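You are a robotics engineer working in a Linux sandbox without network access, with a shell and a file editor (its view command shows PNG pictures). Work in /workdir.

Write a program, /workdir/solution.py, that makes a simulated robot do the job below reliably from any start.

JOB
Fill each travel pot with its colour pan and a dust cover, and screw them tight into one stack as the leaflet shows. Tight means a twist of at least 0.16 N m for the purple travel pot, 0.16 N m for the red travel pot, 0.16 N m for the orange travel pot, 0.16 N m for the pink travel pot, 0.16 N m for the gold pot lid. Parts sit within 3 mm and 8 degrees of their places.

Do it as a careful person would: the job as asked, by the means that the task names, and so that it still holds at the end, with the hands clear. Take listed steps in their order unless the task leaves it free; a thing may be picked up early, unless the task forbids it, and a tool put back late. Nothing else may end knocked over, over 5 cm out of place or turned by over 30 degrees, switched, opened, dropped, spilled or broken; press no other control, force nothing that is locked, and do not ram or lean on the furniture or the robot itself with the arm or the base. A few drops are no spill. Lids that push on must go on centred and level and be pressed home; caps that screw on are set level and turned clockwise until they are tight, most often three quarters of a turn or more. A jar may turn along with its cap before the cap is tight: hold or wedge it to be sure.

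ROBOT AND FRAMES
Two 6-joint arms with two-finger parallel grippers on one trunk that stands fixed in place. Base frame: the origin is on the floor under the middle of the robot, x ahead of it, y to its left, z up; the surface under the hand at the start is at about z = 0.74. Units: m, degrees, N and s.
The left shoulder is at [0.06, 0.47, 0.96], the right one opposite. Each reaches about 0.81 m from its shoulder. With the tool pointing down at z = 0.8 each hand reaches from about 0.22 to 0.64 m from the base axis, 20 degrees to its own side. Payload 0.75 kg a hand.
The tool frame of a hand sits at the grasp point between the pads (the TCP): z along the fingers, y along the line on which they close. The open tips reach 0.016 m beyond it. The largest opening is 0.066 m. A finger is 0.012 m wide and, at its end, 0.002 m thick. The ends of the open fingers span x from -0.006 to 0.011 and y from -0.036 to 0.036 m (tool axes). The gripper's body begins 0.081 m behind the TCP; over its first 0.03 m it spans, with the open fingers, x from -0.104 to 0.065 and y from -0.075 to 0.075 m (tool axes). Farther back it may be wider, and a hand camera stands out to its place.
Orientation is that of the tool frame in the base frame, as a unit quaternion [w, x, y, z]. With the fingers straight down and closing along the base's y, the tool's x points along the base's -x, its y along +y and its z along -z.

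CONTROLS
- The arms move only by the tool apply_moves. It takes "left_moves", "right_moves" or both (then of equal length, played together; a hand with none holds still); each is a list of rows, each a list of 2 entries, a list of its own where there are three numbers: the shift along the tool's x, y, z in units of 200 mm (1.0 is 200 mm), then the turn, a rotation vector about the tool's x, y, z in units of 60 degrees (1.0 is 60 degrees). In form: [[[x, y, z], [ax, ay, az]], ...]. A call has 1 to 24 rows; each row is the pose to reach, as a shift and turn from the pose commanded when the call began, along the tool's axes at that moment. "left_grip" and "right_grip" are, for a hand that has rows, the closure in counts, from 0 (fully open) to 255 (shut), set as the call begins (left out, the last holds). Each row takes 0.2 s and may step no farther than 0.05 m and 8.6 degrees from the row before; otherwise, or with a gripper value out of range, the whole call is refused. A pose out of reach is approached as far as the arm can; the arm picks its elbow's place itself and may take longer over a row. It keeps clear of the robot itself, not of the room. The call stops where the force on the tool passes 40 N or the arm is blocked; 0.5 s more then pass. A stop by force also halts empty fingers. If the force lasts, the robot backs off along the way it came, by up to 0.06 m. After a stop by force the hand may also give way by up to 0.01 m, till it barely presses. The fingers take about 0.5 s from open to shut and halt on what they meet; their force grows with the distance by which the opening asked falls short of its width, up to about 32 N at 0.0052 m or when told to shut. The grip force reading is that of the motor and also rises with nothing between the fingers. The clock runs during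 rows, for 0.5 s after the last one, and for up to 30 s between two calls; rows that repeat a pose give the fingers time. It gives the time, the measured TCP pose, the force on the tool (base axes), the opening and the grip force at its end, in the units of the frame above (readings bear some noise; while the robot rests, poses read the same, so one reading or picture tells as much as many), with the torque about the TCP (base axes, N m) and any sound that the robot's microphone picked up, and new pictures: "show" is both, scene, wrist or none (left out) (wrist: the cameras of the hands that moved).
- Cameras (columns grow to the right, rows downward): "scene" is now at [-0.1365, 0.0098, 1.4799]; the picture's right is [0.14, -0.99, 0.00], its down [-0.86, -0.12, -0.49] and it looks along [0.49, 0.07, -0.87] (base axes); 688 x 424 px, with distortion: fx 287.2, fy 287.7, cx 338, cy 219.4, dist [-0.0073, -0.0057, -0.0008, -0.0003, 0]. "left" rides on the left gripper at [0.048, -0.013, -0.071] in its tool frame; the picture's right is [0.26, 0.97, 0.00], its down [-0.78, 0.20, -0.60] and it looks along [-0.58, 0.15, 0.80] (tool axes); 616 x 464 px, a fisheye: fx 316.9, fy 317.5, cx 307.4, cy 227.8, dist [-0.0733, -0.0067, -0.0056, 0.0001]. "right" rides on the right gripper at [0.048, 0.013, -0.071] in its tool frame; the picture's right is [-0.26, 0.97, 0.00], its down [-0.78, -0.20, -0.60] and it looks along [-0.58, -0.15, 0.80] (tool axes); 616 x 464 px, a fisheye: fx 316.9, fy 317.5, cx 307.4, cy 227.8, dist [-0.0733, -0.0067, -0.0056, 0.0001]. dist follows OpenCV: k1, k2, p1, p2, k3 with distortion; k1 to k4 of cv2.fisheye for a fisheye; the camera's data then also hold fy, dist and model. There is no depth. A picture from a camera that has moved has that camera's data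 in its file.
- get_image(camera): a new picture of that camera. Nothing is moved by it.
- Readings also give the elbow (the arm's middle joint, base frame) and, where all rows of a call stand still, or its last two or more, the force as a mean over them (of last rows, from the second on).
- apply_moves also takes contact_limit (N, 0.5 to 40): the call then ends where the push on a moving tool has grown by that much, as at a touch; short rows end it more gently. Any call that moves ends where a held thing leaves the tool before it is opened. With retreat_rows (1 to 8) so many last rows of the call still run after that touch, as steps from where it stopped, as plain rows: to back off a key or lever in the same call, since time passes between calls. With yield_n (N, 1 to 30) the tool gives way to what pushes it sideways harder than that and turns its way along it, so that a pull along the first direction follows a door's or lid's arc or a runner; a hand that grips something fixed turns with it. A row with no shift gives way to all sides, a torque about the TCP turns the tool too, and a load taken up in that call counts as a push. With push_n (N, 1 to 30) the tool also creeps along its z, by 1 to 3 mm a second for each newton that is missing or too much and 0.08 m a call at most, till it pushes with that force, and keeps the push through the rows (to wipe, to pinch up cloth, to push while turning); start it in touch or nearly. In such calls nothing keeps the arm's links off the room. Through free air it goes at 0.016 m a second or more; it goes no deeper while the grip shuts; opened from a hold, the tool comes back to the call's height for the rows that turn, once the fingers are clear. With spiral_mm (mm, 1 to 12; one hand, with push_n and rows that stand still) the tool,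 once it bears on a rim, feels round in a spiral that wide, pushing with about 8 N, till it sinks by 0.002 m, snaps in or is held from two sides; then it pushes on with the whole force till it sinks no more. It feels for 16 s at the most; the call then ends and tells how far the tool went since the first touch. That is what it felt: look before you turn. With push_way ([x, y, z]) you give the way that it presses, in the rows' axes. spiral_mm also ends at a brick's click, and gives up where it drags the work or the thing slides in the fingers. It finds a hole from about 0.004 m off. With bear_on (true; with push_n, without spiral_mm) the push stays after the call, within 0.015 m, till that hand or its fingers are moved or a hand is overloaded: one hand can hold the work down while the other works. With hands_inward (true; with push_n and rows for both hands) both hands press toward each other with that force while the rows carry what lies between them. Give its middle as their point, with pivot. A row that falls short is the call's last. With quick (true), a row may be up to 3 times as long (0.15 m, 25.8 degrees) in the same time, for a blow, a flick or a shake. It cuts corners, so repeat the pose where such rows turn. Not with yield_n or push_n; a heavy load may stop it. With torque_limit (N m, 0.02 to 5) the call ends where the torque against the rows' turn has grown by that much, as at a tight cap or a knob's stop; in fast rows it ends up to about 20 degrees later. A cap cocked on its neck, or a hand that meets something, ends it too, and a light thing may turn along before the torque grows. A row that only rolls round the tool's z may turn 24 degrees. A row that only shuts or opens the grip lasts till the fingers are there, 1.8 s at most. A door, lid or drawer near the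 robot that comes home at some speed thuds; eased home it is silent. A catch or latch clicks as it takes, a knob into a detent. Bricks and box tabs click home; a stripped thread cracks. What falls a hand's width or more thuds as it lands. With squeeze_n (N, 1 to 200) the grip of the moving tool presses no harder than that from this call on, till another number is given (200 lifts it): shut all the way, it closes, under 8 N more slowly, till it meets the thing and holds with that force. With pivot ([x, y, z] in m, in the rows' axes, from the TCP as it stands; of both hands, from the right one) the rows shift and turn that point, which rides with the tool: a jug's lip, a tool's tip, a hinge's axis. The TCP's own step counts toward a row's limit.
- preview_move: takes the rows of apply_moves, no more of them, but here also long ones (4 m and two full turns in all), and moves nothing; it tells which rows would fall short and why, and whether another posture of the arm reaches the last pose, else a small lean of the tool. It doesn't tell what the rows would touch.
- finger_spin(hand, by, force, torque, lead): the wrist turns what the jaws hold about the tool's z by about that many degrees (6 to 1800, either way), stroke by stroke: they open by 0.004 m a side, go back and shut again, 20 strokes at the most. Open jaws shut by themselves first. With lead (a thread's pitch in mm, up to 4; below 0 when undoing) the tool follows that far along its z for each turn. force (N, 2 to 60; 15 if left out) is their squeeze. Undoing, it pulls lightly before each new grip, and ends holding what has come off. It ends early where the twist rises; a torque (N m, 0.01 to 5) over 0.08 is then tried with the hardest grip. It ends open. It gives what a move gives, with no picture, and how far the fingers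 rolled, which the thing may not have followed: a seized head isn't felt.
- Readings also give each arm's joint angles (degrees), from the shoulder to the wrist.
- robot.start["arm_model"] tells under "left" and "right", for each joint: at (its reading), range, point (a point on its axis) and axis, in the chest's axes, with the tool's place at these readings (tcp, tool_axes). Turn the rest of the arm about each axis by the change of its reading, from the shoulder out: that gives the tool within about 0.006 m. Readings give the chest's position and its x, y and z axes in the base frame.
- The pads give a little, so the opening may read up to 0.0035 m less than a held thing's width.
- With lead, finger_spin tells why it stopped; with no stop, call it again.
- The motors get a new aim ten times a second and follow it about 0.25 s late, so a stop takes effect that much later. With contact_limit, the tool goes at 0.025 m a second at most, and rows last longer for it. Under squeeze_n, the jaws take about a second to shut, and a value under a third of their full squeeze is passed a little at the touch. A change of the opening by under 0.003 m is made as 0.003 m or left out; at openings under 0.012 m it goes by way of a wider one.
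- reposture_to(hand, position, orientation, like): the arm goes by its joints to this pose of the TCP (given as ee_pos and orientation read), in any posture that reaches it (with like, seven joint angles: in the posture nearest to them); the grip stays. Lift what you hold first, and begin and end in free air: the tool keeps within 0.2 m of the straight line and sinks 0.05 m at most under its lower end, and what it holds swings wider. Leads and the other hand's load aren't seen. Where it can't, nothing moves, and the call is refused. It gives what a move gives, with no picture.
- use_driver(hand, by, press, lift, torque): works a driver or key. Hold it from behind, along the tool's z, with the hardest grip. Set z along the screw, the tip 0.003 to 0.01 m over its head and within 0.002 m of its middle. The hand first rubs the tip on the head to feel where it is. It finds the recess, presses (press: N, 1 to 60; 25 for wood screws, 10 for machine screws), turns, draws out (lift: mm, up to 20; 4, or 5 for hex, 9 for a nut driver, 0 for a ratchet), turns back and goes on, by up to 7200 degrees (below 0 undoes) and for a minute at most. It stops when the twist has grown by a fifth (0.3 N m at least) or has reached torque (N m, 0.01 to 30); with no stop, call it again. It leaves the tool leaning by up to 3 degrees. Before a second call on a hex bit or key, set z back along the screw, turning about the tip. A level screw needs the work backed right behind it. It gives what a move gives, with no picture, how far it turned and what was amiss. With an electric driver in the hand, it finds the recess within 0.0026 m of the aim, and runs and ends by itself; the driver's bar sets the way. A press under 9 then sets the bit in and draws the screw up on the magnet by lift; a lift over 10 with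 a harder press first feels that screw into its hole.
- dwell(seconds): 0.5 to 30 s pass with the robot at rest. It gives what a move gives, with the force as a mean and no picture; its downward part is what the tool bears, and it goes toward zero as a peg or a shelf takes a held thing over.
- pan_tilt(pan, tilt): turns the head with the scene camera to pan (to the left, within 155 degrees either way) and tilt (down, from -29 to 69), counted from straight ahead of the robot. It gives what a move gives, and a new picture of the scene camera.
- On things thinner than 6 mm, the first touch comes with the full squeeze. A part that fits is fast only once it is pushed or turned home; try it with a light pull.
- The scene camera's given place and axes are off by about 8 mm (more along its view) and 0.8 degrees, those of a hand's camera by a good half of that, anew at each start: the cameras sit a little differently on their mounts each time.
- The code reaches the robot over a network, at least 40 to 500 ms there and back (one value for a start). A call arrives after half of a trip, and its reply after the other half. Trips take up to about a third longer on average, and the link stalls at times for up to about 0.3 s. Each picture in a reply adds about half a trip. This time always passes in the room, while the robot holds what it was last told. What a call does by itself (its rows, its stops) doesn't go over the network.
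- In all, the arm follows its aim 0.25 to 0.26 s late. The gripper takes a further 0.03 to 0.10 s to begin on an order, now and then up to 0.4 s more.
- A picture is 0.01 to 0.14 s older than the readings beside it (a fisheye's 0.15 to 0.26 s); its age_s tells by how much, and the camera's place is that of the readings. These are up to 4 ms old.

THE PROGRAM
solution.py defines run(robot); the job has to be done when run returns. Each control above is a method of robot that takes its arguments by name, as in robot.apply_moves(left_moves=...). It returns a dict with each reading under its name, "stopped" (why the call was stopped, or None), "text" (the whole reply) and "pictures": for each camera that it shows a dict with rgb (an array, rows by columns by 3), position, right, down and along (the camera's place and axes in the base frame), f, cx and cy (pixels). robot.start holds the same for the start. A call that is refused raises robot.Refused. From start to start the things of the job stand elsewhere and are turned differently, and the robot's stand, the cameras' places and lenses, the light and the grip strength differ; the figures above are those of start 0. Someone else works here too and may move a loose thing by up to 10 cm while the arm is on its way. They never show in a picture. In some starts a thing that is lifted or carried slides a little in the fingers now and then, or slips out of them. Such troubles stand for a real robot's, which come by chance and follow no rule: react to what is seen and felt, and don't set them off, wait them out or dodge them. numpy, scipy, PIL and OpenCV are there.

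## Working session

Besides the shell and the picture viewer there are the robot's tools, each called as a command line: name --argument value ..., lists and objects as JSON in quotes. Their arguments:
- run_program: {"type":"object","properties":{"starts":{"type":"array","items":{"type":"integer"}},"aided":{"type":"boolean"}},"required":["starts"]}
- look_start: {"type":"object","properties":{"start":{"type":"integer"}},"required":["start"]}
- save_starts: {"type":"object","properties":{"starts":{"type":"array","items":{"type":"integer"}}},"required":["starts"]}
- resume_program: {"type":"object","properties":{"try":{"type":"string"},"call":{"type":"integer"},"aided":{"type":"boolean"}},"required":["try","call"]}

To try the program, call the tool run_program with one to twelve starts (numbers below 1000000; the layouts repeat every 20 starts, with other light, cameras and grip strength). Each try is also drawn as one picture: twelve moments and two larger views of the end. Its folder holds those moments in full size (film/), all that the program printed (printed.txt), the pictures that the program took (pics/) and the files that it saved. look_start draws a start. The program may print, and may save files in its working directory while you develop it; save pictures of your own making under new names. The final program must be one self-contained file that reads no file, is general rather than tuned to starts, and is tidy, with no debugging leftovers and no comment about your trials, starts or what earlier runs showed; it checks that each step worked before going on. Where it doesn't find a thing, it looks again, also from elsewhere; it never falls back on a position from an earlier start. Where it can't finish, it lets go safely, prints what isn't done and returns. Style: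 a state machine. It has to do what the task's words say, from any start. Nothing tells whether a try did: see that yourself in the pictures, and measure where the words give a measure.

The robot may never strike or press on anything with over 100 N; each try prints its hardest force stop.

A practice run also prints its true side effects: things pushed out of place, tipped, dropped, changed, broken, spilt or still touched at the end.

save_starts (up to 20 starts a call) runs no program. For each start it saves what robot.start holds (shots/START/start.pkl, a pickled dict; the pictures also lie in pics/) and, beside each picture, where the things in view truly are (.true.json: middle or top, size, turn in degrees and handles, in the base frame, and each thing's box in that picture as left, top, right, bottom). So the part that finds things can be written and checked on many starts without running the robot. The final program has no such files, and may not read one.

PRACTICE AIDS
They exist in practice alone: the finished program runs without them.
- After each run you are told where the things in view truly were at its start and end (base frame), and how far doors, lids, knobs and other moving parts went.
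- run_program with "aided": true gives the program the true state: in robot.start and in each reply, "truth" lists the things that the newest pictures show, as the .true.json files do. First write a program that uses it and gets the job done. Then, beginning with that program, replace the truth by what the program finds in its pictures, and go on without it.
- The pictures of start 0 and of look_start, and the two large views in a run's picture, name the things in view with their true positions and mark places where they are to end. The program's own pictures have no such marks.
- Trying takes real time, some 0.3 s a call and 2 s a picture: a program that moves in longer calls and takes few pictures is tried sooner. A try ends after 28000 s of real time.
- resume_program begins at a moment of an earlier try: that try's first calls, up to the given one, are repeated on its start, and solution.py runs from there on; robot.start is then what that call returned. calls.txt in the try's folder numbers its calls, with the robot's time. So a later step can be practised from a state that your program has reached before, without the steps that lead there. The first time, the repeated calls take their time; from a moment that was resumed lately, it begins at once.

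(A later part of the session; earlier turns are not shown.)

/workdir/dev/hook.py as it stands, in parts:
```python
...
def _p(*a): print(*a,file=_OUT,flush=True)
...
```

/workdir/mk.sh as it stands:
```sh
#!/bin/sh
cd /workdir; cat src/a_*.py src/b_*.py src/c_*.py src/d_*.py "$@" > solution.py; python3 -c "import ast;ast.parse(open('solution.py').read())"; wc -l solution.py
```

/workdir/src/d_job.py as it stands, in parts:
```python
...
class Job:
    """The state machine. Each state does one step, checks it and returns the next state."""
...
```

run_program --starts '[405,407,412,413,414,415,416,417,418,419,420,421]' --aided true

```text
start 405: the program ran to its end; ended at 946 s after 468 calls; force stops 0; side effects: none; picture: runs/037_start405/film.png
truly, at the start (base frame, m): black balm pot middle [0.514, -0.066, 0.756], turned 19.0 degrees; purple colour pan middle [0.609, -0.292, 0.745], turned -166.0 degrees; dust cover middle [0.357, -0.004, 0.745], turned 12.0 degrees; red colour pan middle [0.406, -0.253, 0.745], turned 143.0 degrees; dust cover middle [0.498, -0.287, 0.745], turned 130.0 degrees; orange colour pan middle [0.327, -0.347, 0.745], turned -113.0 degrees; dust cover middle [0.628, -0.136, 0.745], turned 68.0 degrees; pink colour pan middle [0.487, -0.215, 0.745], turned -109.0 degrees; dust cover middle [0.338, -0.098, 0.745], turned -47.0 degrees; purple travel pot middle [0.332, 0.064, 0.756], turned -98.0 degrees; red travel pot middle [0.53, 0.096, 0.756], turned -75.0 degrees; orange travel pot middle [0.415, -0.166, 0.756], turned -21.0 degrees; pink travel pot middle [0.573, 0.02, 0.756], turned 2.0 degrees; gold pot lid middle [0.433, 0.062, 0.746], turned 93.0 degrees; micellar water bottle middle [0.378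, -0.47, 0.791], turned -90.0 degrees; white bottle cap middle [0.448, -0.47, 0.749], turned -90.0 degrees
truly, at the end (base frame, m): black balm pot middle [0.441, -0.087, 0.756], turned 174.0 degrees; purple travel pot middle [0.441, -0.087, 0.781], turned 6.0 degrees; red travel pot middle [0.441, -0.087, 0.806], turned 42.0 degrees; orange travel pot middle [0.441, -0.087, 0.831], turned 168.0 degrees; pink travel pot middle [0.441, -0.087, 0.857], turned -101.0 degrees; gold pot lid middle [0.441, -0.087, 0.872], turned 8.0 degrees; micellar water bottle middle [0.378, -0.47, 0.791], turned -90.0 degrees; white bottle cap middle [0.448, -0.47, 0.749], turned -90.0 degrees; pink lip cream middle [0.513, 0.505, 0.773], turned -98.0 degrees; cotton pad jar middle [0.528, -0.465, 0.773], turned -90.0 degrees; toss basket middle [0.558, 0.385, 0.768], turned -90.0 degrees; purple lip cream middle [0.513, 0.57, 0.773], turned -88.0 degrees; brown lip cream middle [0.588, 0.505, 0.789], turned -83.0 degrees; bamboo caddy middle [0.478, -0.625, 0.756], turned -90.0 degrees; orange lip cream middle [0.588, 0.57, 0.789], turned -93.0 degrees
The stack is filled and tight.
done 13 calls 468 views 64 real 1532

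start 407: the program ran to its end; ended at 917 s after 461 calls; force stops 0; side effects: none; picture: runs/037_start407/film.png
truly, at the start (base frame, m): black balm pot middle [0.56, -0.201, 0.756], turned 18.0 degrees; purple colour pan middle [0.32, -0.055, 0.745], turned 93.0 degrees; dust cover middle [0.43, -0.078, 0.745], turned 81.0 degrees; red colour pan middle [0.304, -0.137, 0.745], turned 69.0 degrees; dust cover middle [0.372, 0.045, 0.745], turned 9.0 degrees; orange colour pan middle [0.401, -0.196, 0.745], turned 131.0 degrees; dust cover middle [0.312, -0.297, 0.745], turned -166.0 degrees; pink colour pan middle [0.567, -0.076, 0.745], turned 133.0 degrees; dust cover middle [0.468, -0.174, 0.745], turned -36.0 degrees; purple travel pot middle [0.416, 0.123, 0.756], turned -9.0 degrees; red travel pot middle [0.539, 0.134, 0.756], turned 8.0 degrees; orange travel pot middle [0.581, 0.06, 0.756], turned -103.0 degrees; pink travel pot middle [0.294, 0.087, 0.756], turned 130.0 degrees; gold pot lid middle [0.45, 0.022, 0.746], turned -82.0 degrees; cotton pad jar middle [0.478, -0.415, 0.773], turned -90.0 degrees; micellar water bottle middle [0.328, -0.42, 0.791], turned -90.0 degrees
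truly, at the end (base frame, m): black balm pot middle [0.411, -0.072, 0.756], turned -1.0 degrees; purple travel pot middle [0.411, -0.072, 0.781], turned -110.0 degrees; red travel pot middle [0.411, -0.072, 0.806], turned -97.0 degrees; orange travel pot middle [0.411, -0.072, 0.831], turned -176.0 degrees; pink travel pot middle [0.411, -0.072, 0.857], turned 71.0 degrees; gold pot lid middle [0.411, -0.072, 0.872], turned -147.0 degrees; micellar water bottle middle [0.328, -0.42, 0.791], turned -90.0 degrees; white bottle cap middle [0.398, -0.42, 0.749], turned -90.0 degrees; cotton pad jar middle [0.478, -0.415, 0.773], turned -90.0 degrees; pink lip cream middle [0.463, 0.555, 0.773], turned -98.0 degrees; toss basket middle [0.508, 0.435, 0.768], turned -90.0 degrees; bamboo caddy middle [0.428, -0.575, 0.756], turned -90.0 degrees; purple lip cream middle [0.463, 0.62, 0.773], turned -88.0 degrees; brown lip cream middle [0.538, 0.555, 0.789], turned -83.0 degrees; bamboo jar lid middle [0.568, -0.41, 0.747], turned -90.0 degrees; orange lip cream middle [0.538, 0.62, 0.789], turned -93.0 degrees
The stack is filled and tight.
done 13 calls 461 views 68 real 1389

start 412: the program ran to its end; ended at 849 s after 423 calls; force stops 0; side effects: none; picture: runs/037_start412/film.png
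truly, at the start (base frame, m): black balm pot middle [0.391, -0.158, 0.756], turned 6.0 degrees; purple colour pan middle [0.532, -0.006, 0.745], turned 137.0 degrees; dust cover middle [0.353, 0.181, 0.745], turned -87.0 degrees; red colour pan middle [0.392, 0.083, 0.745], turned 68.0 degrees; dust cover middle [0.587, -0.099, 0.745], turned -171.0 degrees; orange colour pan middle [0.29, -0.079, 0.745], turned 167.0 degrees; dust cover middle [0.523, -0.11, 0.745], turned -81.0 degrees; pink colour pan middle [0.312, 0.09, 0.745], turned -36.0 degrees; dust cover middle [0.384, -0.068, 0.745], turned 23.0 degrees; purple travel pot middle [0.559, 0.233, 0.756], turned 59.0 degrees; red travel pot middle [0.467, 0.082, 0.756], turned -125.0 degrees; orange travel pot middle [0.424, 0.231, 0.756], turned -162.0 degrees; pink travel pot middle [0.3, 0.268, 0.756], turned -179.0 degrees; gold pot lid middle [0.418, 0.345, 0.746], turned 141.0 degrees; micellar water bottle middle [0.328, -0.27, 0.791], turned -90.0 degrees; white bottle cap middle [0.398, -0.27, 0.749], turned -90.0 degrees
truly, at the end (base frame, m): black balm pot middle [0.347, 0.181, 0.756], turned 72.0 degrees; purple travel pot middle [0.347, 0.181, 0.781], turned -12.0 degrees; red travel pot middle [0.347, 0.181, 0.806], turned -173.0 degrees; orange travel pot middle [0.347, 0.181, 0.831], turned 119.0 degrees; pink travel pot middle [0.347, 0.181, 0.857], turned 121.0 degrees; gold pot lid middle [0.347, 0.181, 0.872], turned 81.0 degrees; micellar water bottle middle [0.328, -0.27, 0.791], turned -90.0 degrees; white bottle cap middle [0.398, -0.27, 0.749], turned -90.0 degrees; bamboo caddy middle [0.428, -0.425, 0.756], turned -90.0 degrees; cotton pad jar middle [0.478, -0.265,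 0.773], turned -90.0 degrees; toss basket middle [0.508, 0.585, 0.768], turned -90.0 degrees; bamboo jar lid middle [0.568, -0.26, 0.747], turned -90.0 degrees; face brush middle [0.623, -0.36, 0.787], turned -90.0 degrees; pink lip cream middle [0.463, 0.705, 0.773], turned -98.0 degrees
Trouble after 0 of 13 steps: no proper hold
The stack is filled and tight.
done 13 calls 423 views 71 real 1293

start 413: the program ran to its end; ended at 886 s after 447 calls; force stops 0; side effects: none; picture: runs/037_start413/film.png
truly, at the start (base frame, m): black balm pot middle [0.549, -0.209, 0.756], turned -29.0 degrees; purple colour pan middle [0.289, -0.193, 0.745], turned -6.0 degrees; dust cover middle [0.302, -0.258, 0.745], turned -85.0 degrees; red colour pan middle [0.294, -0.097, 0.745], turned -43.0 degrees; dust cover middle [0.384, -0.21, 0.745], turned 122.0 degrees; orange colour pan middle [0.569, -0.308, 0.745], turned -165.0 degrees; dust cover middle [0.394, 0.055, 0.745], turned 50.0 degrees; pink colour pan middle [0.595, 0.095, 0.745], turned -143.0 degrees; dust cover middle [0.452, -0.167, 0.745], turned -48.0 degrees; purple travel pot middle [0.325, 0.137, 0.756], turned 159.0 degrees; red travel pot middle [0.481, 0.087, 0.756], turned 7.0 degrees; orange travel pot middle [0.589, 0.0, 0.756], turned -92.0 degrees; pink travel pot middle [0.407, -0.022, 0.756], turned 54.0 degrees; gold pot lid middle [0.59, -0.1, 0.746], turned 154.0 degrees; micellar water bottle middle [0.328, -0.47, 0.791], turned -90.0 degrees; cotton pad jar middle [0.478, -0.465, 0.773], turned -90.0 degrees
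truly, at the end (base frame, m): black balm pot middle [0.395, -0.064, 0.756], turned 127.0 degrees; pink colour pan middle [0.395, -0.063, 0.856], turned 176.0 degrees; purple travel pot middle [0.395, -0.064, 0.781], turned -124.0 degrees; red travel pot middle [0.395, -0.064, 0.806], turned -156.0 degrees; orange travel pot middle [0.395, -0.064, 0.831], turned -171.0 degrees; pink travel pot middle [0.395, -0.064, 0.857], turned -50.0 degrees; gold pot lid middle [0.395, -0.064, 0.872], turned 133.0 degrees; micellar water bottle middle [0.328, -0.47, 0.791], turned -90.0 degrees; white bottle cap middle [0.398, -0.47, 0.749], turned -90.0 degrees; cotton pad jar middle [0.478, -0.465, 0.773], turned -90.0 degrees; pink lip cream middle [0.463, 0.505, 0.773], turned -98.0 degrees; toss basket middle [0.508, 0.385, 0.768], turned -90.0 degrees; purple lip cream middle [0.463, 0.57, 0.773], turned -88.0 degrees; brown lip cream middle [0.538, 0.505, 0.789], turned -83.0 degrees; orange lip cream middle [0.538, 0.57, 0.789], turned -93.0 degrees; bamboo caddy middle [0.428, -0.625, 0.756], turned -90.0 degrees
The stack is filled and tight.
done 13 calls 447 views 66 real 1422

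start 414: the program ran to its end; ended at 869 s after 446 calls; force stops 0; side effects: none; picture: runs/037_start414/film.png
truly, at the start (base frame, m): black balm pot middle [0.508, -0.052, 0.756], turned -179.0 degrees; purple colour pan middle [0.447, -0.123, 0.745], turned 118.0 degrees; dust cover middle [0.348, -0.264, 0.745], turned -99.0 degrees; red colour pan middle [0.592, -0.276, 0.745], turned -48.0 degrees; dust cover middle [0.617, -0.11, 0.745], turned -67.0 degrees; orange colour pan middle [0.474, -0.261, 0.745], turned -175.0 degrees; dust cover middle [0.486, 0.023, 0.745], turned 169.0 degrees; pink colour pan middle [0.413, -0.062, 0.745], turned -80.0 degrees; dust cover middle [0.391, 0.027, 0.745], turned -55.0 degrees; purple travel pot middle [0.543, -0.167, 0.756], turned 76.0 degrees; red travel pot middle [0.61, 0.087, 0.756], turned -77.0 degrees; orange travel pot middle [0.513, 0.133, 0.756], turned -46.0 degrees; pink travel pot middle [0.375, 0.111, 0.756], turned -66.0 degrees; gold pot lid middle [0.6, 0.011, 0.746], turned 6.0 degrees; micellar water bottle middle [0.378, -0.42, 0.791], turned -90.0 degrees; white bottle cap middle [0.448, -0.42, 0.749], turned -90.0 degrees
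truly, at the end (base frame, m): black balm pot middle [0.345, -0.164, 0.756], turned 143.0 degrees; purple travel pot middle [0.345, -0.164, 0.781], turned 19.0 degrees; red travel pot middle [0.345, -0.164, 0.806], turned -165.0 degrees; orange travel pot middle [0.345, -0.164, 0.831], turned -131.0 degrees; pink travel pot middle [0.345, -0.164, 0.857], turned -128.0 degrees; gold pot lid middle [0.345, -0.164, 0.872], turned -69.0 degrees; micellar water bottle middle [0.378, -0.42, 0.791], turned -90.0 degrees; white bottle cap middle [0.448, -0.42, 0.749], turned -90.0 degrees; cotton pad jar middle [0.528, -0.415, 0.773], turned -90.0 degrees; pink lip cream middle [0.513, 0.555, 0.773], turned -98.0 degrees; toss basket middle [0.558, 0.435, 0.768], turned -90.0 degrees; bamboo caddy middle [0.478, -0.575, 0.756], turned -90.0 degrees; brown lip cream middle [0.588, 0.555, 0.789], turned -83.0 degrees
The stack is filled and tight.
done 13 calls 446 views 66 real 1409

start 415: the program ran to its end; ended at 1012 s after 466 calls; force stops 0; side effects: none; picture: runs/037_start415/film.png
truly, at the start (base frame, m): black balm pot middle [0.503, -0.09, 0.756], turned 146.0 degrees; purple colour pan middle [0.587, -0.074, 0.745], turned -172.0 degrees; dust cover middle [0.457, -0.188, 0.745], turned 161.0 degrees; red colour pan middle [0.409, -0.047, 0.745], turned -2.0 degrees; dust cover middle [0.546, -0.21, 0.745], turned 127.0 degrees; orange colour pan middle [0.408, -0.311, 0.745], turned -87.0 degrees; dust cover middle [0.405, 0.084, 0.745], turned -2.0 degrees; pink colour pan middle [0.314, -0.296, 0.745], turned -168.0 degrees; dust cover middle [0.312, -0.194, 0.745], turned 133.0 degrees; purple travel pot middle [0.34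, 0.064, 0.756], turned -102.0 degrees; red travel pot middle [0.298, 0.146, 0.756], turned -131.0 degrees; orange travel pot middle [0.481, 0.139, 0.756], turned -95.0 degrees; pink travel pot middle [0.485, 0.031, 0.756], turned 61.0 degrees; gold pot lid middle [0.29, -0.029, 0.746], turned 16.0 degrees; micellar water bottle middle [0.328, -0.42, 0.791], turned -90.0 degrees; white bottle cap middle [0.398, -0.42, 0.749], turned -90.0 degrees
truly, at the end (base frame, m): black balm pot middle [0.318, -0.179, 0.756], turned 84.0 degrees; dust cover middle [0.318, -0.179, 0.867], turned -67.0 degrees; purple travel pot middle [0.318, -0.179, 0.781], turned 119.0 degrees; red travel pot middle [0.318, -0.179, 0.806], turned 113.0 degrees; orange travel pot middle [0.318, -0.179, 0.831], turned 152.0 degrees; pink travel pot middle [0.318, -0.179, 0.857], turned -35.0 degrees; gold pot lid middle [0.318, -0.179, 0.872], turned -74.0 degrees; micellar water bottle middle [0.328, -0.42, 0.791], turned -90.0 degrees; white bottle cap middle [0.398, -0.42, 0.749], turned -90.0 degrees; cotton pad jar middle [0.478, -0.415, 0.773], turned -90.0 degrees; toss basket middle [0.508, 0.435, 0.768], turned -90.0 degrees; pink lip cream middle [0.463, 0.555, 0.773], turned -98.0 degrees; bamboo caddy middle [0.428, -0.575, 0.756], turned -90.0 degrees; purple lip cream middle [0.463, 0.62, 0.773], turned -88.0 degrees; brown lip cream middle [0.538, 0.555, 0.789], turned -83.0 degrees; bamboo jar lid middle [0.568, -0.41, 0.747], turned -90.0 degrees
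The stack is filled and tight.
done 13 calls 466 views 68 real 1542

start 416: the program ran to its end; ended at 1058 s after 496 calls; force stops 0; side effects: none; picture: runs/037_start416/film.png
truly, at the start (base frame, m): black balm pot middle [0.412, 0.241, 0.756], turned -31.0 degrees; purple colour pan middle [0.599, -0.151, 0.745], turned 73.0 degrees; dust cover middle [0.5, 0.109, 0.745], turned -142.0 degrees; red colour pan middle [0.391, 0.153, 0.745], turned 100.0 degrees; dust cover middle [0.333, -0.057, 0.745], turned 48.0 degrees; orange colour pan middle [0.575, 0.053, 0.745], turned 50.0 degrees; dust cover middle [0.495, -0.145, 0.745], turned 94.0 degrees; pink colour pan middle [0.495, -0.073, 0.745], turned 73.0 degrees; dust cover middle [0.355, -0.154, 0.745], turned -135.0 degrees; purple travel pot middle [0.563, 0.184, 0.756], turned -2.0 degrees; red travel pot middle [0.33, 0.242, 0.756], turned 113.0 degrees; orange travel pot middle [0.573, -0.03, 0.756], turned -110.0 degrees; pink travel pot middle [0.393, 0.078, 0.756], turned -174.0 degrees; gold pot lid middle [0.406, -0.04, 0.746], turned 168.0 degrees; bamboo caddy middle [0.428, -0.475, 0.756], turned -90.0 degrees; brush cover middle [0.623, -0.49, 0.753], turned -90.0 degrees
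truly, at the end (base frame, m): black balm pot middle [0.367, 0.06, 0.756], turned -102.0 degrees; purple travel pot middle [0.367, 0.06, 0.781], turned -107.0 degrees; red travel pot middle [0.367, 0.06, 0.806], turned 21.0 degrees; orange travel pot middle [0.367, 0.06, 0.831], turned -143.0 degrees; pink travel pot middle [0.367, 0.06, 0.857], turned 142.0 degrees; gold pot lid middle [0.367, 0.06, 0.872], turned 107.0 degrees; micellar water bottle middle [0.328, -0.32, 0.791], turned -90.0 degrees; white bottle cap middle [0.398, -0.32, 0.749], turned -90.0 degrees; bamboo caddy middle [0.428, -0.475, 0.756], turned -90.0 degrees; cotton pad jar middle [0.478, -0.315, 0.773], turned -90.0 degrees; toss basket middle [0.508, 0.535, 0.768], turned -90.0 degrees; pink lip cream middle [0.463, 0.655, 0.773], turned -98.0 degrees; bamboo jar lid middle [0.568, -0.31, 0.747], turned -90.0 degrees; face brush middle [0.623, -0.41, 0.787], turned -90.0 degrees
The stack is filled and tight.
done 13 calls 496 views 74 real 1568

start 417: the program ran to its end; ended at 988 s after 496 calls; force stops 0; side effects: none; picture: runs/037_start417/film.png
truly, at the start (base frame, m): black balm pot middle [0.559, -0.176, 0.756], turned 106.0 degrees; purple colour pan middle [0.514, -0.345, 0.745], turned -56.0 degrees; dust cover middle [0.437, 0.053, 0.745], turned 162.0 degrees; red colour pan middle [0.333, -0.224, 0.745], turned -83.0 degrees; dust cover middle [0.399, -0.346, 0.745], turned -116.0 degrees; orange colour pan middle [0.342, -0.122, 0.745], turned -60.0 degrees; dust cover middle [0.551, -0.273, 0.745], turned 27.0 degrees; pink colour pan middle [0.482, -0.156, 0.745], turned -51.0 degrees; dust cover middle [0.429, -0.23, 0.745],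 turned -124.0 degrees; purple travel pot middle [0.514, -0.026, 0.756], turned -158.0 degrees; red travel pot middle [0.356, 0.098, 0.756], turned 115.0 degrees; orange travel pot middle [0.457, 0.137, 0.756], turned 34.0 degrees; pink travel pot middle [0.412, -0.106, 0.756], turned 5.0 degrees; gold pot lid middle [0.581, 0.066, 0.746], turned 166.0 degrees; micellar water bottle middle [0.378, -0.47, 0.791], turned -90.0 degrees; cotton pad jar middle [0.528, -0.465, 0.773], turned -90.0 degrees
truly, at the end (base frame, m): black balm pot middle [0.367, -0.029, 0.756], turned 88.0 degrees; purple travel pot middle [0.367, -0.029, 0.781], turned 139.0 degrees; red travel pot middle [0.367, -0.029, 0.806], turned 102.0 degrees; orange travel pot middle [0.367, -0.029, 0.831], turned 109.0 degrees; pink travel pot middle [0.367, -0.029, 0.857], turned 111.0 degrees; gold pot lid middle [0.367, -0.029, 0.872], turned 72.0 degrees; micellar water bottle middle [0.378, -0.47, 0.791], turned -90.0 degrees; white bottle cap middle [0.448, -0.47, 0.749], turned -90.0 degrees; cotton pad jar middle [0.528, -0.465, 0.773], turned -90.0 degrees; pink lip cream middle [0.513, 0.505, 0.773], turned -98.0 degrees; toss basket middle [0.558, 0.385, 0.768], turned -90.0 degrees; purple lip cream middle [0.513, 0.57, 0.773], turned -88.0 degrees; brown lip cream middle [0.588, 0.505, 0.789], turned -83.0 degrees; bamboo caddy middle [0.478, -0.625, 0.756], turned -90.0 degrees; orange lip cream middle [0.588, 0.57, 0.789], turned -93.0 degrees
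The stack is filled and tight.
done 13 calls 496 views 66 real 1577

start 418: the program ran to its end; ended at 867 s after 444 calls; force stops 0; side effects: none; picture: runs/037_start418/film.png
truly, at the start (base frame, m): black balm pot middle [0.482, 0.021, 0.756], turned -161.0 degrees; purple colour pan middle [0.372, 0.058, 0.745], turned -132.0 degrees; dust cover middle [0.61, 0.207, 0.745], turned 33.0 degrees; red colour pan middle [0.599, 0.091, 0.745], turned 43.0 degrees; dust cover middle [0.555, -0.042, 0.745], turned -33.0 degrees; orange colour pan middle [0.295, 0.131, 0.745], turned -102.0 degrees; dust cover middle [0.368, -0.076, 0.745], turned -172.0 degrees; pink colour pan middle [0.332, 0.228, 0.745], turned -149.0 degrees; dust cover middle [0.456, 0.114, 0.745], turned 150.0 degrees; purple travel pot middle [0.426, 0.286, 0.756], turned 67.0 degrees; red travel pot middle [0.594, 0.38, 0.756], turned 54.0 degrees; orange travel pot middle [0.424, 0.195, 0.756], turned 41.0 degrees; pink travel pot middle [0.534, 0.2, 0.756], turned -69.0 degrees; gold pot lid middle [0.309, 0.303, 0.746], turned -23.0 degrees; micellar water bottle middle [0.328, -0.17, 0.791], turned -90.0 degrees; white bottle cap middle [0.398, -0.17, 0.749], turned -90.0 degrees
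truly, at the end (base frame, m): black balm pot middle [0.357, 0.088, 0.756], turned 135.0 degrees; purple travel pot middle [0.357, 0.088, 0.781], turned -48.0 degrees; red travel pot middle [0.357, 0.088, 0.806], turned -67.0 degrees; orange travel pot middle [0.357, 0.088, 0.831], turned -36.0 degrees; pink travel pot middle [0.357, 0.088, 0.857], turned -147.0 degrees; gold pot lid middle [0.357, 0.088, 0.872], turned -74.0 degrees; micellar water bottle middle [0.328, -0.17, 0.791], turned -90.0 degrees; bamboo caddy middle [0.428, -0.325, 0.756], turned -90.0 degrees; white bottle cap middle [0.398, -0.17, 0.749], turned -90.0 degrees; cotton pad jar middle [0.478, -0.165, 0.773], turned -90.0 degrees
Trouble after 11 of 13 steps: the cover is not where it was
The stack is filled and tight.
done 13 calls 444 views 70 real 1380

start 419: the program ran to its end; ended at 1176 s after 516 calls; force stops 0; side effects: none; picture: runs/037_start419/film.png
truly, at the start (base frame, m): black balm pot middle [0.385, -0.016, 0.756], turned -95.0 degrees; purple colour pan middle [0.321, 0.054, 0.745], turned 16.0 degrees; dust cover middle [0.635, -0.059, 0.745], turned 176.0 degrees; red colour pan middle [0.402, -0.121, 0.745], turned 168.0 degrees; dust cover middle [0.561, -0.124, 0.745], turned -171.0 degrees; orange colour pan middle [0.489, -0.151, 0.745], turned 76.0 degrees; dust cover middle [0.488, -0.282, 0.745], turned 161.0 degrees; pink colour pan middle [0.51, 0.028, 0.745], turned 168.0 degrees; dust cover middle [0.407, -0.233, 0.745], turned -45.0 degrees; purple travel pot middle [0.586, 0.035, 0.756], turned 0.0 degrees; red travel pot middle [0.351, 0.156, 0.756], turned -41.0 degrees; orange travel pot middle [0.628, 0.119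, 0.756], turned 37.0 degrees; pink travel pot middle [0.536, 0.155, 0.756], turned 37.0 degrees; gold pot lid middle [0.415, 0.064, 0.746], turned 34.0 degrees; micellar water bottle middle [0.378, -0.37, 0.791], turned -90.0 degrees; white bottle cap middle [0.448, -0.37, 0.749], turned -90.0 degrees
truly, at the end (base frame, m): black balm pot middle [0.371, -0.031, 0.756], turned -8.0 degrees; purple travel pot middle [0.371, -0.031, 0.781], turned 32.0 degrees; red travel pot middle [0.371, -0.031, 0.806], turned 26.0 degrees; orange travel pot middle [0.371, -0.031, 0.831], turned -64.0 degrees; pink travel pot middle [0.371, -0.031, 0.857], turned -74.0 degrees; gold pot lid middle [0.371, -0.031, 0.872], turned -31.0 degrees; micellar water bottle middle [0.378, -0.37, 0.791], turned -90.0 degrees; white bottle cap middle [0.448, -0.37, 0.749], turned -90.0 degrees; cotton pad jar middle [0.528, -0.365, 0.773], turned -90.0 degrees; bamboo caddy middle [0.478, -0.525, 0.756], turned -90.0 degrees; toss basket middle [0.558, 0.485, 0.768], turned -90.0 degrees
The stack is filled and tight.
done 13 calls 516 views 70 real 1769

start 420: the program ran to its end; ended at 1088 s after 507 calls; force stops 0; side effects: none; picture: runs/037_start420/film.png
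truly, at the start (base frame, m): black balm pot middle [0.536, -0.113, 0.756], turned 122.0 degrees; purple colour pan middle [0.371, -0.239, 0.745], turned 27.0 degrees; dust cover middle [0.278, -0.207, 0.745], turned 70.0 degrees; red colour pan middle [0.516, 0.042, 0.745], turned 69.0 degrees; dust cover middle [0.503, -0.248, 0.745], turned -5.0 degrees; orange colour pan middle [0.329, -0.125, 0.745], turned -118.0 degrees; dust cover middle [0.435, -0.111, 0.745], turned -30.0 degrees; pink colour pan middle [0.427, 0.035, 0.745], turned -9.0 degrees; dust cover middle [0.403, 0.196, 0.745], turned 149.0 degrees; purple travel pot middle [0.486, 0.112, 0.756], turned -14.0 degrees; red travel pot middle [0.312, 0.094, 0.756], turned -107.0 degrees; orange travel pot middle [0.31, 0.181, 0.756], turned -164.0 degrees; pink travel pot middle [0.586, 0.163, 0.756], turned -74.0 degrees; gold pot lid middle [0.336, -0.047, 0.746], turned -76.0 degrees; micellar water bottle middle [0.328, -0.37, 0.791], turned -90.0 degrees; toss basket middle [0.508, 0.485, 0.768], turned -90.0 degrees
truly, at the end (base frame, m): black balm pot middle [0.448, -0.122, 0.756], turned -25.0 degrees; dust cover middle [0.448, -0.122, 0.867], turned 89.0 degrees; purple travel pot middle [0.448, -0.122, 0.781], turned 146.0 degrees; red travel pot middle [0.448, -0.122, 0.806], turned 79.0 degrees; orange travel pot middle [0.448, -0.122, 0.831], turned 86.0 degrees; pink travel pot middle [0.448, -0.122, 0.857], turned 172.0 degrees; gold pot lid middle [0.448, -0.122, 0.872], turned -134.0 degrees; micellar water bottle middle [0.328, -0.37, 0.791], turned -90.0 degrees; white bottle cap middle [0.398, -0.37, 0.749], turned -90.0 degrees; cotton pad jar middle [0.478, -0.365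, 0.773], turned -90.0 degrees; bamboo caddy middle [0.428, -0.525, 0.756], turned -90.0 degrees; toss basket middle [0.508, 0.485, 0.768], turned -90.0 degrees; bamboo jar lid middle [0.568, -0.36, 0.747], turned -90.0 degrees; brown lip cream middle [0.538, 0.605, 0.789], turned -83.0 degrees; purple lip cream middle [0.463, 0.67, 0.773], turned -88.0 degrees; face brush middle [0.623, -0.46, 0.787], turned -90.0 degrees
The stack is filled and tight.
done 13 calls 507 views 74 real 1662

start 421: the program ran to its end; ended at 1016 s after 504 calls; force stops 0; side effects: none; picture: runs/037_start421/film.png
truly, at the start (base frame, m): black balm pot middle [0.333, -0.113, 0.756], turned 122.0 degrees; purple colour pan middle [0.607, 0.036, 0.745], turned -15.0 degrees; dust cover middle [0.66, -0.095, 0.745], turned 35.0 degrees; red colour pan middle [0.345, 0.083, 0.745], turned -162.0 degrees; dust cover middle [0.568, -0.051, 0.745], turned -90.0 degrees; orange colour pan middle [0.552, -0.131, 0.745], turned -5.0 degrees; dust cover middle [0.376, -0.342, 0.745], turned -83.0 degrees; pink colour pan middle [0.454, -0.28, 0.745], turned 142.0 degrees; dust cover middle [0.344, -0.257, 0.745], turned 16.0 degrees; purple travel pot middle [0.475, -0.154, 0.756], turned -106.0 degrees; red travel pot middle [0.359, 0.001, 0.756], turned 175.0 degrees; orange travel pot middle [0.63, -0.19, 0.756], turned -85.0 degrees; pink travel pot middle [0.447, 0.068, 0.756], turned 173.0 degrees; gold pot lid middle [0.449, -0.073, 0.746], turned -124.0 degrees; micellar water bottle middle [0.378, -0.47, 0.791], turned -90.0 degrees; white bottle cap middle [0.448, -0.47, 0.749], turned -90.0 degrees
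truly, at the end (base frame, m): black balm pot middle [0.34, -0.138, 0.756], turned 102.0 degrees; pink colour pan middle [0.34, -0.139, 0.856], turned 161.0 degrees; purple travel pot middle [0.34, -0.138, 0.781], turned -141.0 degrees; red travel pot middle [0.34, -0.138, 0.806], turned 122.0 degrees; orange travel pot middle [0.34, -0.138, 0.831], turned -100.0 degrees; pink travel pot middle [0.34, -0.138, 0.857], turned 118.0 degrees; gold pot lid middle [0.34, -0.138, 0.872], turned -154.0 degrees; micellar water bottle middle [0.378, -0.47, 0.791], turned -90.0 degrees; white bottle cap middle [0.448, -0.47, 0.749], turned -90.0 degrees; pink lip cream middle [0.513, 0.505, 0.773], turned -98.0 degrees; cotton pad jar middle [0.528, -0.465, 0.773], turned -90.0 degrees; toss basket middle [0.558, 0.385, 0.768], turned -90.0 degrees; purple lip cream middle [0.513, 0.57, 0.773], turned -88.0 degrees; brown lip cream middle [0.588, 0.505, 0.789], turned -83.0 degrees; bamboo caddy middle [0.478, -0.625, 0.756], turned -90.0 degrees; orange lip cream middle [0.588, 0.57, 0.789], turned -93.0 degrees
Trouble after 4 of 13 steps: no proper hold
The stack is filled and tight.
done 13 calls 504 views 78 real 1538
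```

```bash
cd /workdir; cp -r src src_v7; python3 dev/sum.py 037 'TIGHTEN|WIND|TROUBLE|failed' | cut -c1-200 | grep -v '^TIGHTEN[0-9]*$' | sed 's/WIND_BACK/W/' | awk '{ if (length($0)>110) print substr($0,1,12) " ... " substr($0,length($0)-70); else print }' | head -150
```

```text
== runs/037_start405/trace.txt
W0 | 0.9 0.5 0.4 0.4 0.3 0.5 0.6 0.6 0.6 0.6 0.2 0.3 0.6 0.8 2.0 2.1 2.2 3.0 3.5
W3 | 0.4 0.2 0.7 0.6 0.4 0.5 0.3 0.5 0.5 0.6 0.4 0.8 0.2 0.2 1.9 2.3 2.3 1.7 3.6
W6 | 0.5 0.8 0.7 0.5 0.7 0.7 0.5 0.5 0.5 0.8 0.4 0.6 0.5 0.5 0.6 0.3 0.7 0.7
W6 | 0.9 2.2 2.9 3.2 3.4
W9 | 0.5 0.5 0.9 0.9 0.7 0.9 0.6 0.6 0.7 0.5 0.7 0.5 0.5 2.0 2.3 2.1 3.6
W12 | 0.5 0.4 0.5 0.5 0.3 0.4 0.4 0.7 0.6 0.4 0.6 0.7 0.5 1.2 2.4 3.0 4.1
== runs/037_start407/trace.txt
W0 | 0.7 0.6 0.7 0.3 0.4 0.8 0.7 0.3 0.5 0.5 0.3 0.5 0.3 1.8 1.9 2.2 3.9
W3 | 0.8 0.5 0.6 0.4 0.3 0.6 0.6 0.5 0.6 0.8 0.8 0.8 0.7 1.5 1.9 2.5 2.3 5.5
W6 | 0.5 0.7 0.8 0.8 0.9 0.7 0.5 0.4 0.6 0.5 0.7 0.5 0.4 1.3 2.2 5.1
W9 | 0.3 0.5 0.7 0.6 0.4 0.6 0.4 0.7 0.7 0.8 0.7 0.7 0.7 2.0 2.5 2.6 5.1
W12 | 0.7 0.6 0.5 0.6 0.6 0.7 0.3 0.4 0.8 0.8 0.3 0.6 0.4 2.0 2.1 2.3 3.9
== runs/037_start412/trace.txt
PICK0 left cover part1.00(0.2,0.7,0.0) TROUBLE no proper hold
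W0 | 0.9 0.6 0.1 0.7 0.7 0.6 0.7 0.3 0.5 0.8 0.5 0.4 0.2 2.0 2.3 2.9 6.5
W3 | 0.8 1.1 0.7 0.8 0.6 0.7 0.6 0.7 0.1 0.9 0.6 0.5 0.5 1.4 2.2 2.4 2.5 5.5
W6 | 0.6 0.7 0.6 0.8 0.7 0.7 0.7 0.9 0.7 0.7 0.9 0.7 0.9 2.3 2.4 3.8
W9 | 1.1 0.8 1.1 0.4 1.0 0.5 0.8 0.5 0.9 0.8 0.7 0.9 0.9 2.3 2.8 3.4
W12 | 0.9 0.7 1.1 0.7 0.8 0.6 0.7 0.9 0.6 0.8 0.8 0.6 0.9 2.2 3.1 2.7 4.0
== runs/037_start413/trace.txt
W0 | 0.5 0.4 0.5 0.8 0.3 0.5 0.3 0.6 0.6 0.5 0.4 0.5 0.6 0.7 0.6 2.2 2.4 2.3 4.7
W3 | 0.5 0.5 0.4 0.5 0.5 0.5 0.6 0.2 0.6 0.9 0.5 0.5 0.7 0.4 0.7 0.7 1.3 1.6 2.2
W3 | 2.1 2.4 4.8
W6 | 1.0 0.6 0.7 0.4 0.7 0.7 0.8 0.5 0.6 0.5 0.7 0.8 0.8 0.9 0.4 1.5 2.3 2.6 2.8 3.0 3.4
W9 | 0.6 0.7 0.7 0.6 0.4 0.6 0.7 0.4 0.5 0.5 0.7 0.6 0.8 0.7 0.9 2.2 2.7 2.8 3.7
W12 | 0.8 0.8 0.3 0.7 0.9 0.8 0.6 0.7 0.6 0.7 0.5 0.7 0.6 1.9 2.2 2.4 2.9 1.8 2.7 3.3
== runs/037_start414/trace.txt
W0 | 0.5 0.3 0.4 0.5 0.5 0.5 0.2 0.4 0.6 0.7 0.6 0.6 0.6 1.5 2.1 2.2 2.7 6.5
W3 | 0.5 0.7 0.8 0.6 0.6 0.5 0.3 0.3 0.3 0.5 0.5 0.3 0.6 1.7 2.0 2.5 3.0 3.8
W6 | 0.4 0.7 0.4 0.8 0.5 0.7 0.7 0.3 0.3 0.7 0.7 0.6 0.7 1.3 1.9 2.0 2.6 3.3
W9 | 0.6 0.8 0.4 0.9 0.7 0.8 0.9 0.6 0.9 0.9 0.7 0.8 1.1 2.1 2.4 2.6 3.5
W12 | 0.7 0.8 0.8 0.9 0.7 0.9 0.4 0.6 0.7 1.1 0.8 0.7 0.9 2.3 2.4 3.0 4.1
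== runs/037_start415/trace.txt
W0 | 0.1 0.2 0.2 0.1 0.2 0.5 0.5 0.5 0.5 0.3 0.5 0.5 0.4 2.1 2.3 1.9 3.1 5.3
W3 | 0.2 1.1 0.4 0.4 0.3 0.2 0.3 0.8 0.6 1.0 1.0 0.8 0.7 2.4 2.3 2.4 4.6
W6 | 0.7 0.4 0.6 1.1 0.8 0.5 0.8 0.4 0.9 1.0 1.1 0.5 0.9 1.9 2.6 2.8 5.1
W9 | 0.5 0.9 0.8 0.8 0.8 0.8 0.9 0.6 0.8 0.6 0.7 0.8 1.3 1.2 1.4 1.7 2.5 2.4 2.9 4.1
W12 | 0.6 0.6 0.6 0.8 0.8 0.7 0.8 1.0 0.9 1.0 0.9 1.2 1.1 1.0 0.8 2.0 2.2 3.2 4.2
== runs/037_start416/trace.txt
W0 | 0.6 0.4 0.5 0.3 0.5 0.7 0.7 0.8 0.6 0.6 0.7 0.5 0.4 1.8 2.2 2.1 5.7
W3 | 0.6 0.3 0.5 0.6 0.6 0.5 0.5 0.7 0.5 0.4 0.9 0.5 0.5 0.8 1.3 1.8 2.0 2.2 2.9 5.8
W6 | 0.4 0.5 0.6 0.3 0.7 0.6 0.7 0.8 0.6 0.6 0.3 0.7 0.7 2.0 2.4 2.3 5.1
W9 | 0.3 0.6 0.6 0.2 0.7 0.6 0.6 0.7 0.8 0.3 0.5 0.5 0.7 2.3 2.4 2.4 5.3
W12 | 0.6 0.5 0.7 0.5 0.9 0.5 0.6 0.5 0.2 0.5 0.7 0.4 0.4 1.9 2.2 2.0 3.3
== runs/037_start417/trace.txt
W0 | 0.5 0.3 0.4 0.5 0.2 0.5 0.5 0.7 0.5 0.6 0.6 0.5 0.6 0.5 0.3 0.4 0.7 1.6
W0 | 1.8 2.0 2.3 4.3
W3 | 0.6 0.4 0.5 0.6 0.7 0.7 0.7 0.6 0.8 0.7 0.5 0.8 0.5 0.8 0.7 0.5 0.6 1.2
W3 | 2.3 3.4
W6 | 1.0 0.9 0.8 0.8 0.5 0.4 0.5 0.7 0.5 0.7 0.5 0.6 0.4 0.4 0.7 0.6 0.5 1.4
W6 | 1.8 2.2 2.5 2.6 2.4 4.6
W9 | 0.8 0.6 0.8 0.3 0.5 0.6 0.5 0.6 0.5 0.5 0.5 0.4 0.4 0.4 0.7 2.0 2.2 4.5
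W12 | 0.6 0.6 0.6 0.6 0.4 0.5 0.5 0.7 0.4 0.6 0.8 0.4 0.3 0.4 0.5 0.7 0.9 2.2
W12 | 2.5 2.2 3.2 4.2
== runs/037_start418/trace.txt
W0 | 0.6 0.5 0.4 0.7 0.2 0.4 0.4 0.4 0.5 0.3 0.5 0.9 0.5 1.3 1.6 2.0 2.4 3.3
W3 | 0.9 1.0 0.7 0.4 0.8 0.3 0.6 0.4 0.6 0.5 0.8 0.4 0.7 1.2 2.5 4.0
W6 | 0.5 0.5 0.5 0.7 0.7 0.8 0.5 0.7 0.7 0.8 0.8 0.7 0.7 2.0 2.2 2.6 3.6
W9 | 0.9 1.1 1.1 0.9 0.8 0.6 0.6 0.9 0.4 0.7 0.7 0.9 0.8 1.5 1.7 2.0 2.2 2.4 2.7 3.1 5.5
PICK11 right cover TROUBLE the cover is not where it was
REVIEW11 top0.77(0.4,-0.5,1.0) NOTE find_filling failed NOTE find_stray failed
W12 | 1.0 0.9 0.7 0.4 0.6 0.7 0.9 0.7 0.9 0.8 0.9 0.9 0.8 2.2 2.3 2.9 4.2
== runs/037_start419/trace.txt
W0 | 0.4 0.5 0.5 0.5 0.9 0.4 0.5 0.4 0.4 0.7 0.3 0.6 0.4 0.5 0.6 2.2 2.4 4.4
W3 | 0.5 0.4 0.5 0.2 0.6 0.7 0.7 0.9 0.8 0.4 0.3 0.5 0.3 0.5 0.6 0.4 0.5 0.4
W3 | 0.8 1.7 2.1 2.2 2.5 3.9
W6 | 0.4 0.4 0.5 0.8 0.4 0.2 0.4 0.6 0.5 0.4 0.3 0.7 1.0 1.9 2.0 2.1 3.9
W9 | 0.5 0.8 0.9 0.6 0.7 0.2 0.4 0.7 0.3 0.5 0.4 0.5 0.6 1.3 1.9 2.3 2.4 3.8
W12 | 0.8 0.6 0.7 0.4 0.5 0.7 0.4 0.5 0.6 0.7 0.6 0.6 0.6 0.6 0.8 0.4 0.5 2.0
W12 | 2.1 2.5 3.6
== runs/037_start420/trace.txt
W0 | 0.2 0.0 0.4 0.7 0.3 0.6 0.4 0.6 0.6 0.5 0.6 0.7 0.5 1.7 1.9 2.2 3.1 5.4
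TRY_THREAD3 NOTE find_top failed
W3 | 0.7 0.8 0.4 0.3 0.3 0.3 0.6 0.5 0.5 0.5 0.5 0.4 0.4 0.4 0.3 0.3 1.3 2.6
W3 | 4.5
W6 | 0.7 0.6 0.7 0.2 0.4 0.6 0.2 0.5 0.7 0.6 0.6 0.7 0.4 0.7 0.5 2.0 2.4 2.6 6.5
W9 | 0.6 0.5 0.4 0.5 0.4 0.4 0.6 0.2 0.5 0.4 0.4 0.4 0.5 1.3 1.3 2.1 2.2 2.4 3.9
W12 | 0.2 0.4 0.5 0.4 0.4 0.5 0.2 0.5 0.4 0.3 0.5 0.4 0.3 1.9 2.1 1.9 2.1 3.0 4.5
== runs/037_start421/trace.txt
W0 | 0.6 0.5 0.6 0.6 0.2 0.5 0.2 0.1 0.8 0.2 0.8 0.1 0.6 1.8 2.1 2.4 4.5
W3 | 0.6 0.2 0.7 0.3 0.8 0.7 0.6 0.7 0.6 0.7 0.6 0.9 0.3 1.8 2.3 2.4 5.3
PICK4 right red pan part1.00(0.2,0.3,1.2) TROUBLE no proper hold
REVIEW4 top1.00(-0.2,-0.2,0.3) NOTE find_filling failed NOTE find_stray failed
W6 | 0.5 0.4 0.3 0.5 0.3 0.4 0.4 0.7 0.2 0.5 0.6 0.2 0.5 1.9 2.0 2.2 5.1
TRY_THREAD9 NOTE find_top failed
W9 0.4 0.3 0.4 0.1 0.4 0.2 0.4 0.2 0.6 0.9 0.5 0.4 0.7 0.4 0.6 0.7 0.4 0.5
W9 | 0.2 0.6 0.3 0.7 0.6 0.4 0.3 0.3 0.4 0.8 2.1 2.2 3.7
W12 | 0.4 0.4 0.4 0.6 0.5 0.5 0.4 0.5 0.7 0.6 0.3 0.6 0.7 2.0 2.3 1.9 4.5
```

```bash
cd /workdir; cat > dev/inj3.py <<'E'


# weak grip while tightening
_wb=Job.wind_back
_SQ=[None]
def _wind(self,look):
    h=self.builder; am=self.robot.apply_moves
    _p('NOTE full force',h.reply[h.name+'_finger_force'])
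    r=self.robot.apply_moves(**{h.name+'_moves':[[[0,0,0],[0,0,0]]]},squeeze_n={0:21,3:17,6:14,9:19,12:17}[self.done])
    _wb(self,look)
    _p('NOTE force',h.reply[h.name+'_finger_force'],'look',look)
Job.wind_back=_wind
_sd=Job.set_down
def set_down(self):
    h=self.builder
    self.robot.apply_moves(**{h.name+'_moves':[[[0,0,0],[0,0,0]]]},squeeze_n=200)
    return _sd(self)
Job.set_down=set_down
E
./mk.sh dev/hook.py dev/inj3.py
```

```text
1526 solution.py
```

run_program --starts '[405,413,422]' --aided true

```text
start 405: the program ran to its end; ended at 1051 s after 538 calls; force stops 0; side effects: none; picture: runs/038_start405/film.png
truly, at the start (base frame, m): black balm pot middle [0.514, -0.066, 0.756], turned 19.0 degrees; purple colour pan middle [0.609, -0.292, 0.745], turned -166.0 degrees; dust cover middle [0.357, -0.004, 0.745], turned 12.0 degrees; red colour pan middle [0.406, -0.253, 0.745], turned 143.0 degrees; dust cover middle [0.498, -0.287, 0.745], turned 130.0 degrees; orange colour pan middle [0.327, -0.347, 0.745], turned -113.0 degrees; dust cover middle [0.628, -0.136, 0.745], turned 68.0 degrees; pink colour pan middle [0.487, -0.215, 0.745], turned -109.0 degrees; dust cover middle [0.338, -0.098, 0.745], turned -47.0 degrees; purple travel pot middle [0.332, 0.064, 0.756], turned -98.0 degrees; red travel pot middle [0.53, 0.096, 0.756], turned -75.0 degrees; orange travel pot middle [0.415, -0.166, 0.756], turned -21.0 degrees; pink travel pot middle [0.573, 0.02, 0.756], turned 2.0 degrees; gold pot lid middle [0.433, 0.062, 0.746], turned 93.0 degrees; micellar water bottle middle [0.378, -0.47, 0.791], turned -90.0 degrees; white bottle cap middle [0.448, -0.47, 0.749], turned -90.0 degrees
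truly, at the end (base frame, m): black balm pot middle [0.439, -0.089, 0.756], turned 5.0 degrees; purple travel pot middle [0.439, -0.089, 0.781], turned -162.0 degrees; red travel pot middle [0.439, -0.089, 0.806], turned -29.0 degrees; orange travel pot middle [0.439, -0.089, 0.831], turned 100.0 degrees; pink travel pot middle [0.439, -0.089, 0.857], turned 104.0 degrees; gold pot lid middle [0.439, -0.089, 0.872], turned -75.0 degrees; micellar water bottle middle [0.378, -0.47, 0.791], turned -90.0 degrees; white bottle cap middle [0.448, -0.47, 0.749], turned -90.0 degrees; pink lip cream middle [0.513, 0.505, 0.773], turned -98.0 degrees; cotton pad jar middle [0.528, -0.465, 0.773], turned -90.0 degrees; toss basket middle [0.558, 0.385, 0.768], turned -90.0 degrees; purple lip cream middle [0.513, 0.57, 0.773], turned -88.0 degrees; brown lip cream middle [0.588, 0.505, 0.789], turned -83.0 degrees; bamboo caddy middle [0.478, -0.625, 0.756], turned -90.0 degrees; orange lip cream middle [0.588, 0.57, 0.789], turned -93.0 degrees
The stack is filled and tight.
done 13 calls 521 views 69 real 1662

start 413: the program ran to its end; ended at 972 s after 508 calls; force stops 0; side effects: none; picture: runs/038_start413/film.png
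truly, at the start (base frame, m): black balm pot middle [0.549, -0.209, 0.756], turned -29.0 degrees; purple colour pan middle [0.289, -0.193, 0.745], turned -6.0 degrees; dust cover middle [0.302, -0.258, 0.745], turned -85.0 degrees; red colour pan middle [0.294, -0.097, 0.745], turned -43.0 degrees; dust cover middle [0.384, -0.21, 0.745], turned 122.0 degrees; orange colour pan middle [0.569, -0.308, 0.745], turned -165.0 degrees; dust cover middle [0.394, 0.055, 0.745], turned 50.0 degrees; pink colour pan middle [0.595, 0.095, 0.745], turned -143.0 degrees; dust cover middle [0.452, -0.167, 0.745], turned -48.0 degrees; purple travel pot middle [0.325, 0.137, 0.756], turned 159.0 degrees; red travel pot middle [0.481, 0.087, 0.756], turned 7.0 degrees; orange travel pot middle [0.589, 0.0, 0.756], turned -92.0 degrees; pink travel pot middle [0.407, -0.022, 0.756], turned 54.0 degrees; gold pot lid middle [0.59, -0.1, 0.746], turned 154.0 degrees; micellar water bottle middle [0.328, -0.47, 0.791], turned -90.0 degrees; cotton pad jar middle [0.478, -0.465, 0.773], turned -90.0 degrees
truly, at the end (base frame, m): black balm pot middle [0.402, -0.067, 0.756], turned -116.0 degrees; dust cover middle [0.402, -0.067, 0.867], turned 19.0 degrees; pink colour pan middle [0.4, -0.066, 0.856], turned 126.0 degrees; purple travel pot middle [0.402, -0.067, 0.781], turned -6.0 degrees; red travel pot middle [0.402, -0.067, 0.806], turned -45.0 degrees; orange travel pot middle [0.402, -0.067, 0.831], turned -105.0 degrees; pink travel pot middle [0.402, -0.067, 0.857], turned -29.0 degrees; gold pot lid middle [0.402, -0.067, 0.872], turned 113.0 degrees; micellar water bottle middle [0.328, -0.47, 0.791], turned -90.0 degrees; white bottle cap middle [0.398, -0.47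, 0.749], turned -90.0 degrees; cotton pad jar middle [0.478, -0.465, 0.773], turned -90.0 degrees; pink lip cream middle [0.463, 0.505, 0.773], turned -98.0 degrees; toss basket middle [0.508, 0.385, 0.768], turned -90.0 degrees; purple lip cream middle [0.463, 0.57, 0.773], turned -88.0 degrees; brown lip cream middle [0.538, 0.505, 0.789], turned -83.0 degrees; orange lip cream middle [0.538, 0.57, 0.789], turned -93.0 degrees
The stack is filled and tight.
done 13 calls 494 views 70 real 1497

start 422: the program ran to its end; ended at 1111 s after 484 calls; force stops 0; side effects: none; picture: runs/038_start422/film.png
truly, at the start (base frame, m): black balm pot middle [0.527, -0.206, 0.756], turned 162.0 degrees; purple colour pan middle [0.48, 0.056, 0.745], turned 74.0 degrees; dust cover middle [0.416, 0.056, 0.745], turned 34.0 degrees; red colour pan middle [0.304, 0.079, 0.745], turned 124.0 degrees; dust cover middle [0.571, -0.033, 0.745], turned -93.0 degrees; orange colour pan middle [0.363, -0.186, 0.745], turned 141.0 degrees; dust cover middle [0.364, -0.264, 0.745], turned -1.0 degrees; pink colour pan middle [0.48, -0.081, 0.745], turned 73.0 degrees; dust cover middle [0.486, -0.012, 0.745], turned 145.0 degrees; purple travel pot middle [0.346, -0.089, 0.756], turned -2.0 degrees; red travel pot middle [0.471, 0.219, 0.756], turned -118.0 degrees; orange travel pot middle [0.568, 0.17, 0.756], turned -58.0 degrees; pink travel pot middle [0.37, 0.207, 0.756], turned 70.0 degrees; gold pot lid middle [0.462, 0.132, 0.746], turned -130.0 degrees; micellar water bottle middle [0.328, -0.32, 0.791], turned -90.0 degrees; white bottle cap middle [0.398, -0.32, 0.749], turned -90.0 degrees
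truly, at the end (base frame, m): black balm pot middle [0.333, 0.201, 0.756], turned -132.0 degrees; purple travel pot middle [0.333, 0.201, 0.781], turned -17.0 degrees; red travel pot middle [0.333, 0.201, 0.806], turned -168.0 degrees; orange travel pot middle [0.333, 0.201, 0.831], turned -120.0 degrees; pink travel pot middle [0.333, 0.201, 0.857], turned 11.0 degrees; gold pot lid middle [0.333, 0.201, 0.872], turned 165.0 degrees; micellar water bottle middle [0.328, -0.32, 0.791], turned -90.0 degrees; white bottle cap middle [0.398, -0.32, 0.749], turned -90.0 degrees; bamboo caddy middle [0.428, -0.475, 0.756], turned -90.0 degrees; cotton pad jar middle [0.478, -0.315, 0.773], turned -90.0 degrees; toss basket middle [0.508, 0.535, 0.768], turned -90.0 degrees; pink lip cream middle [0.463, 0.655, 0.773], turned -98.0 degrees; bamboo jar lid middle [0.568, -0.31, 0.747], turned -90.0 degrees; face brush middle [0.623, -0.41, 0.787], turned -90.0 degrees
The stack is filled and tight.
done 13 calls 474 views 72 real 1585
```

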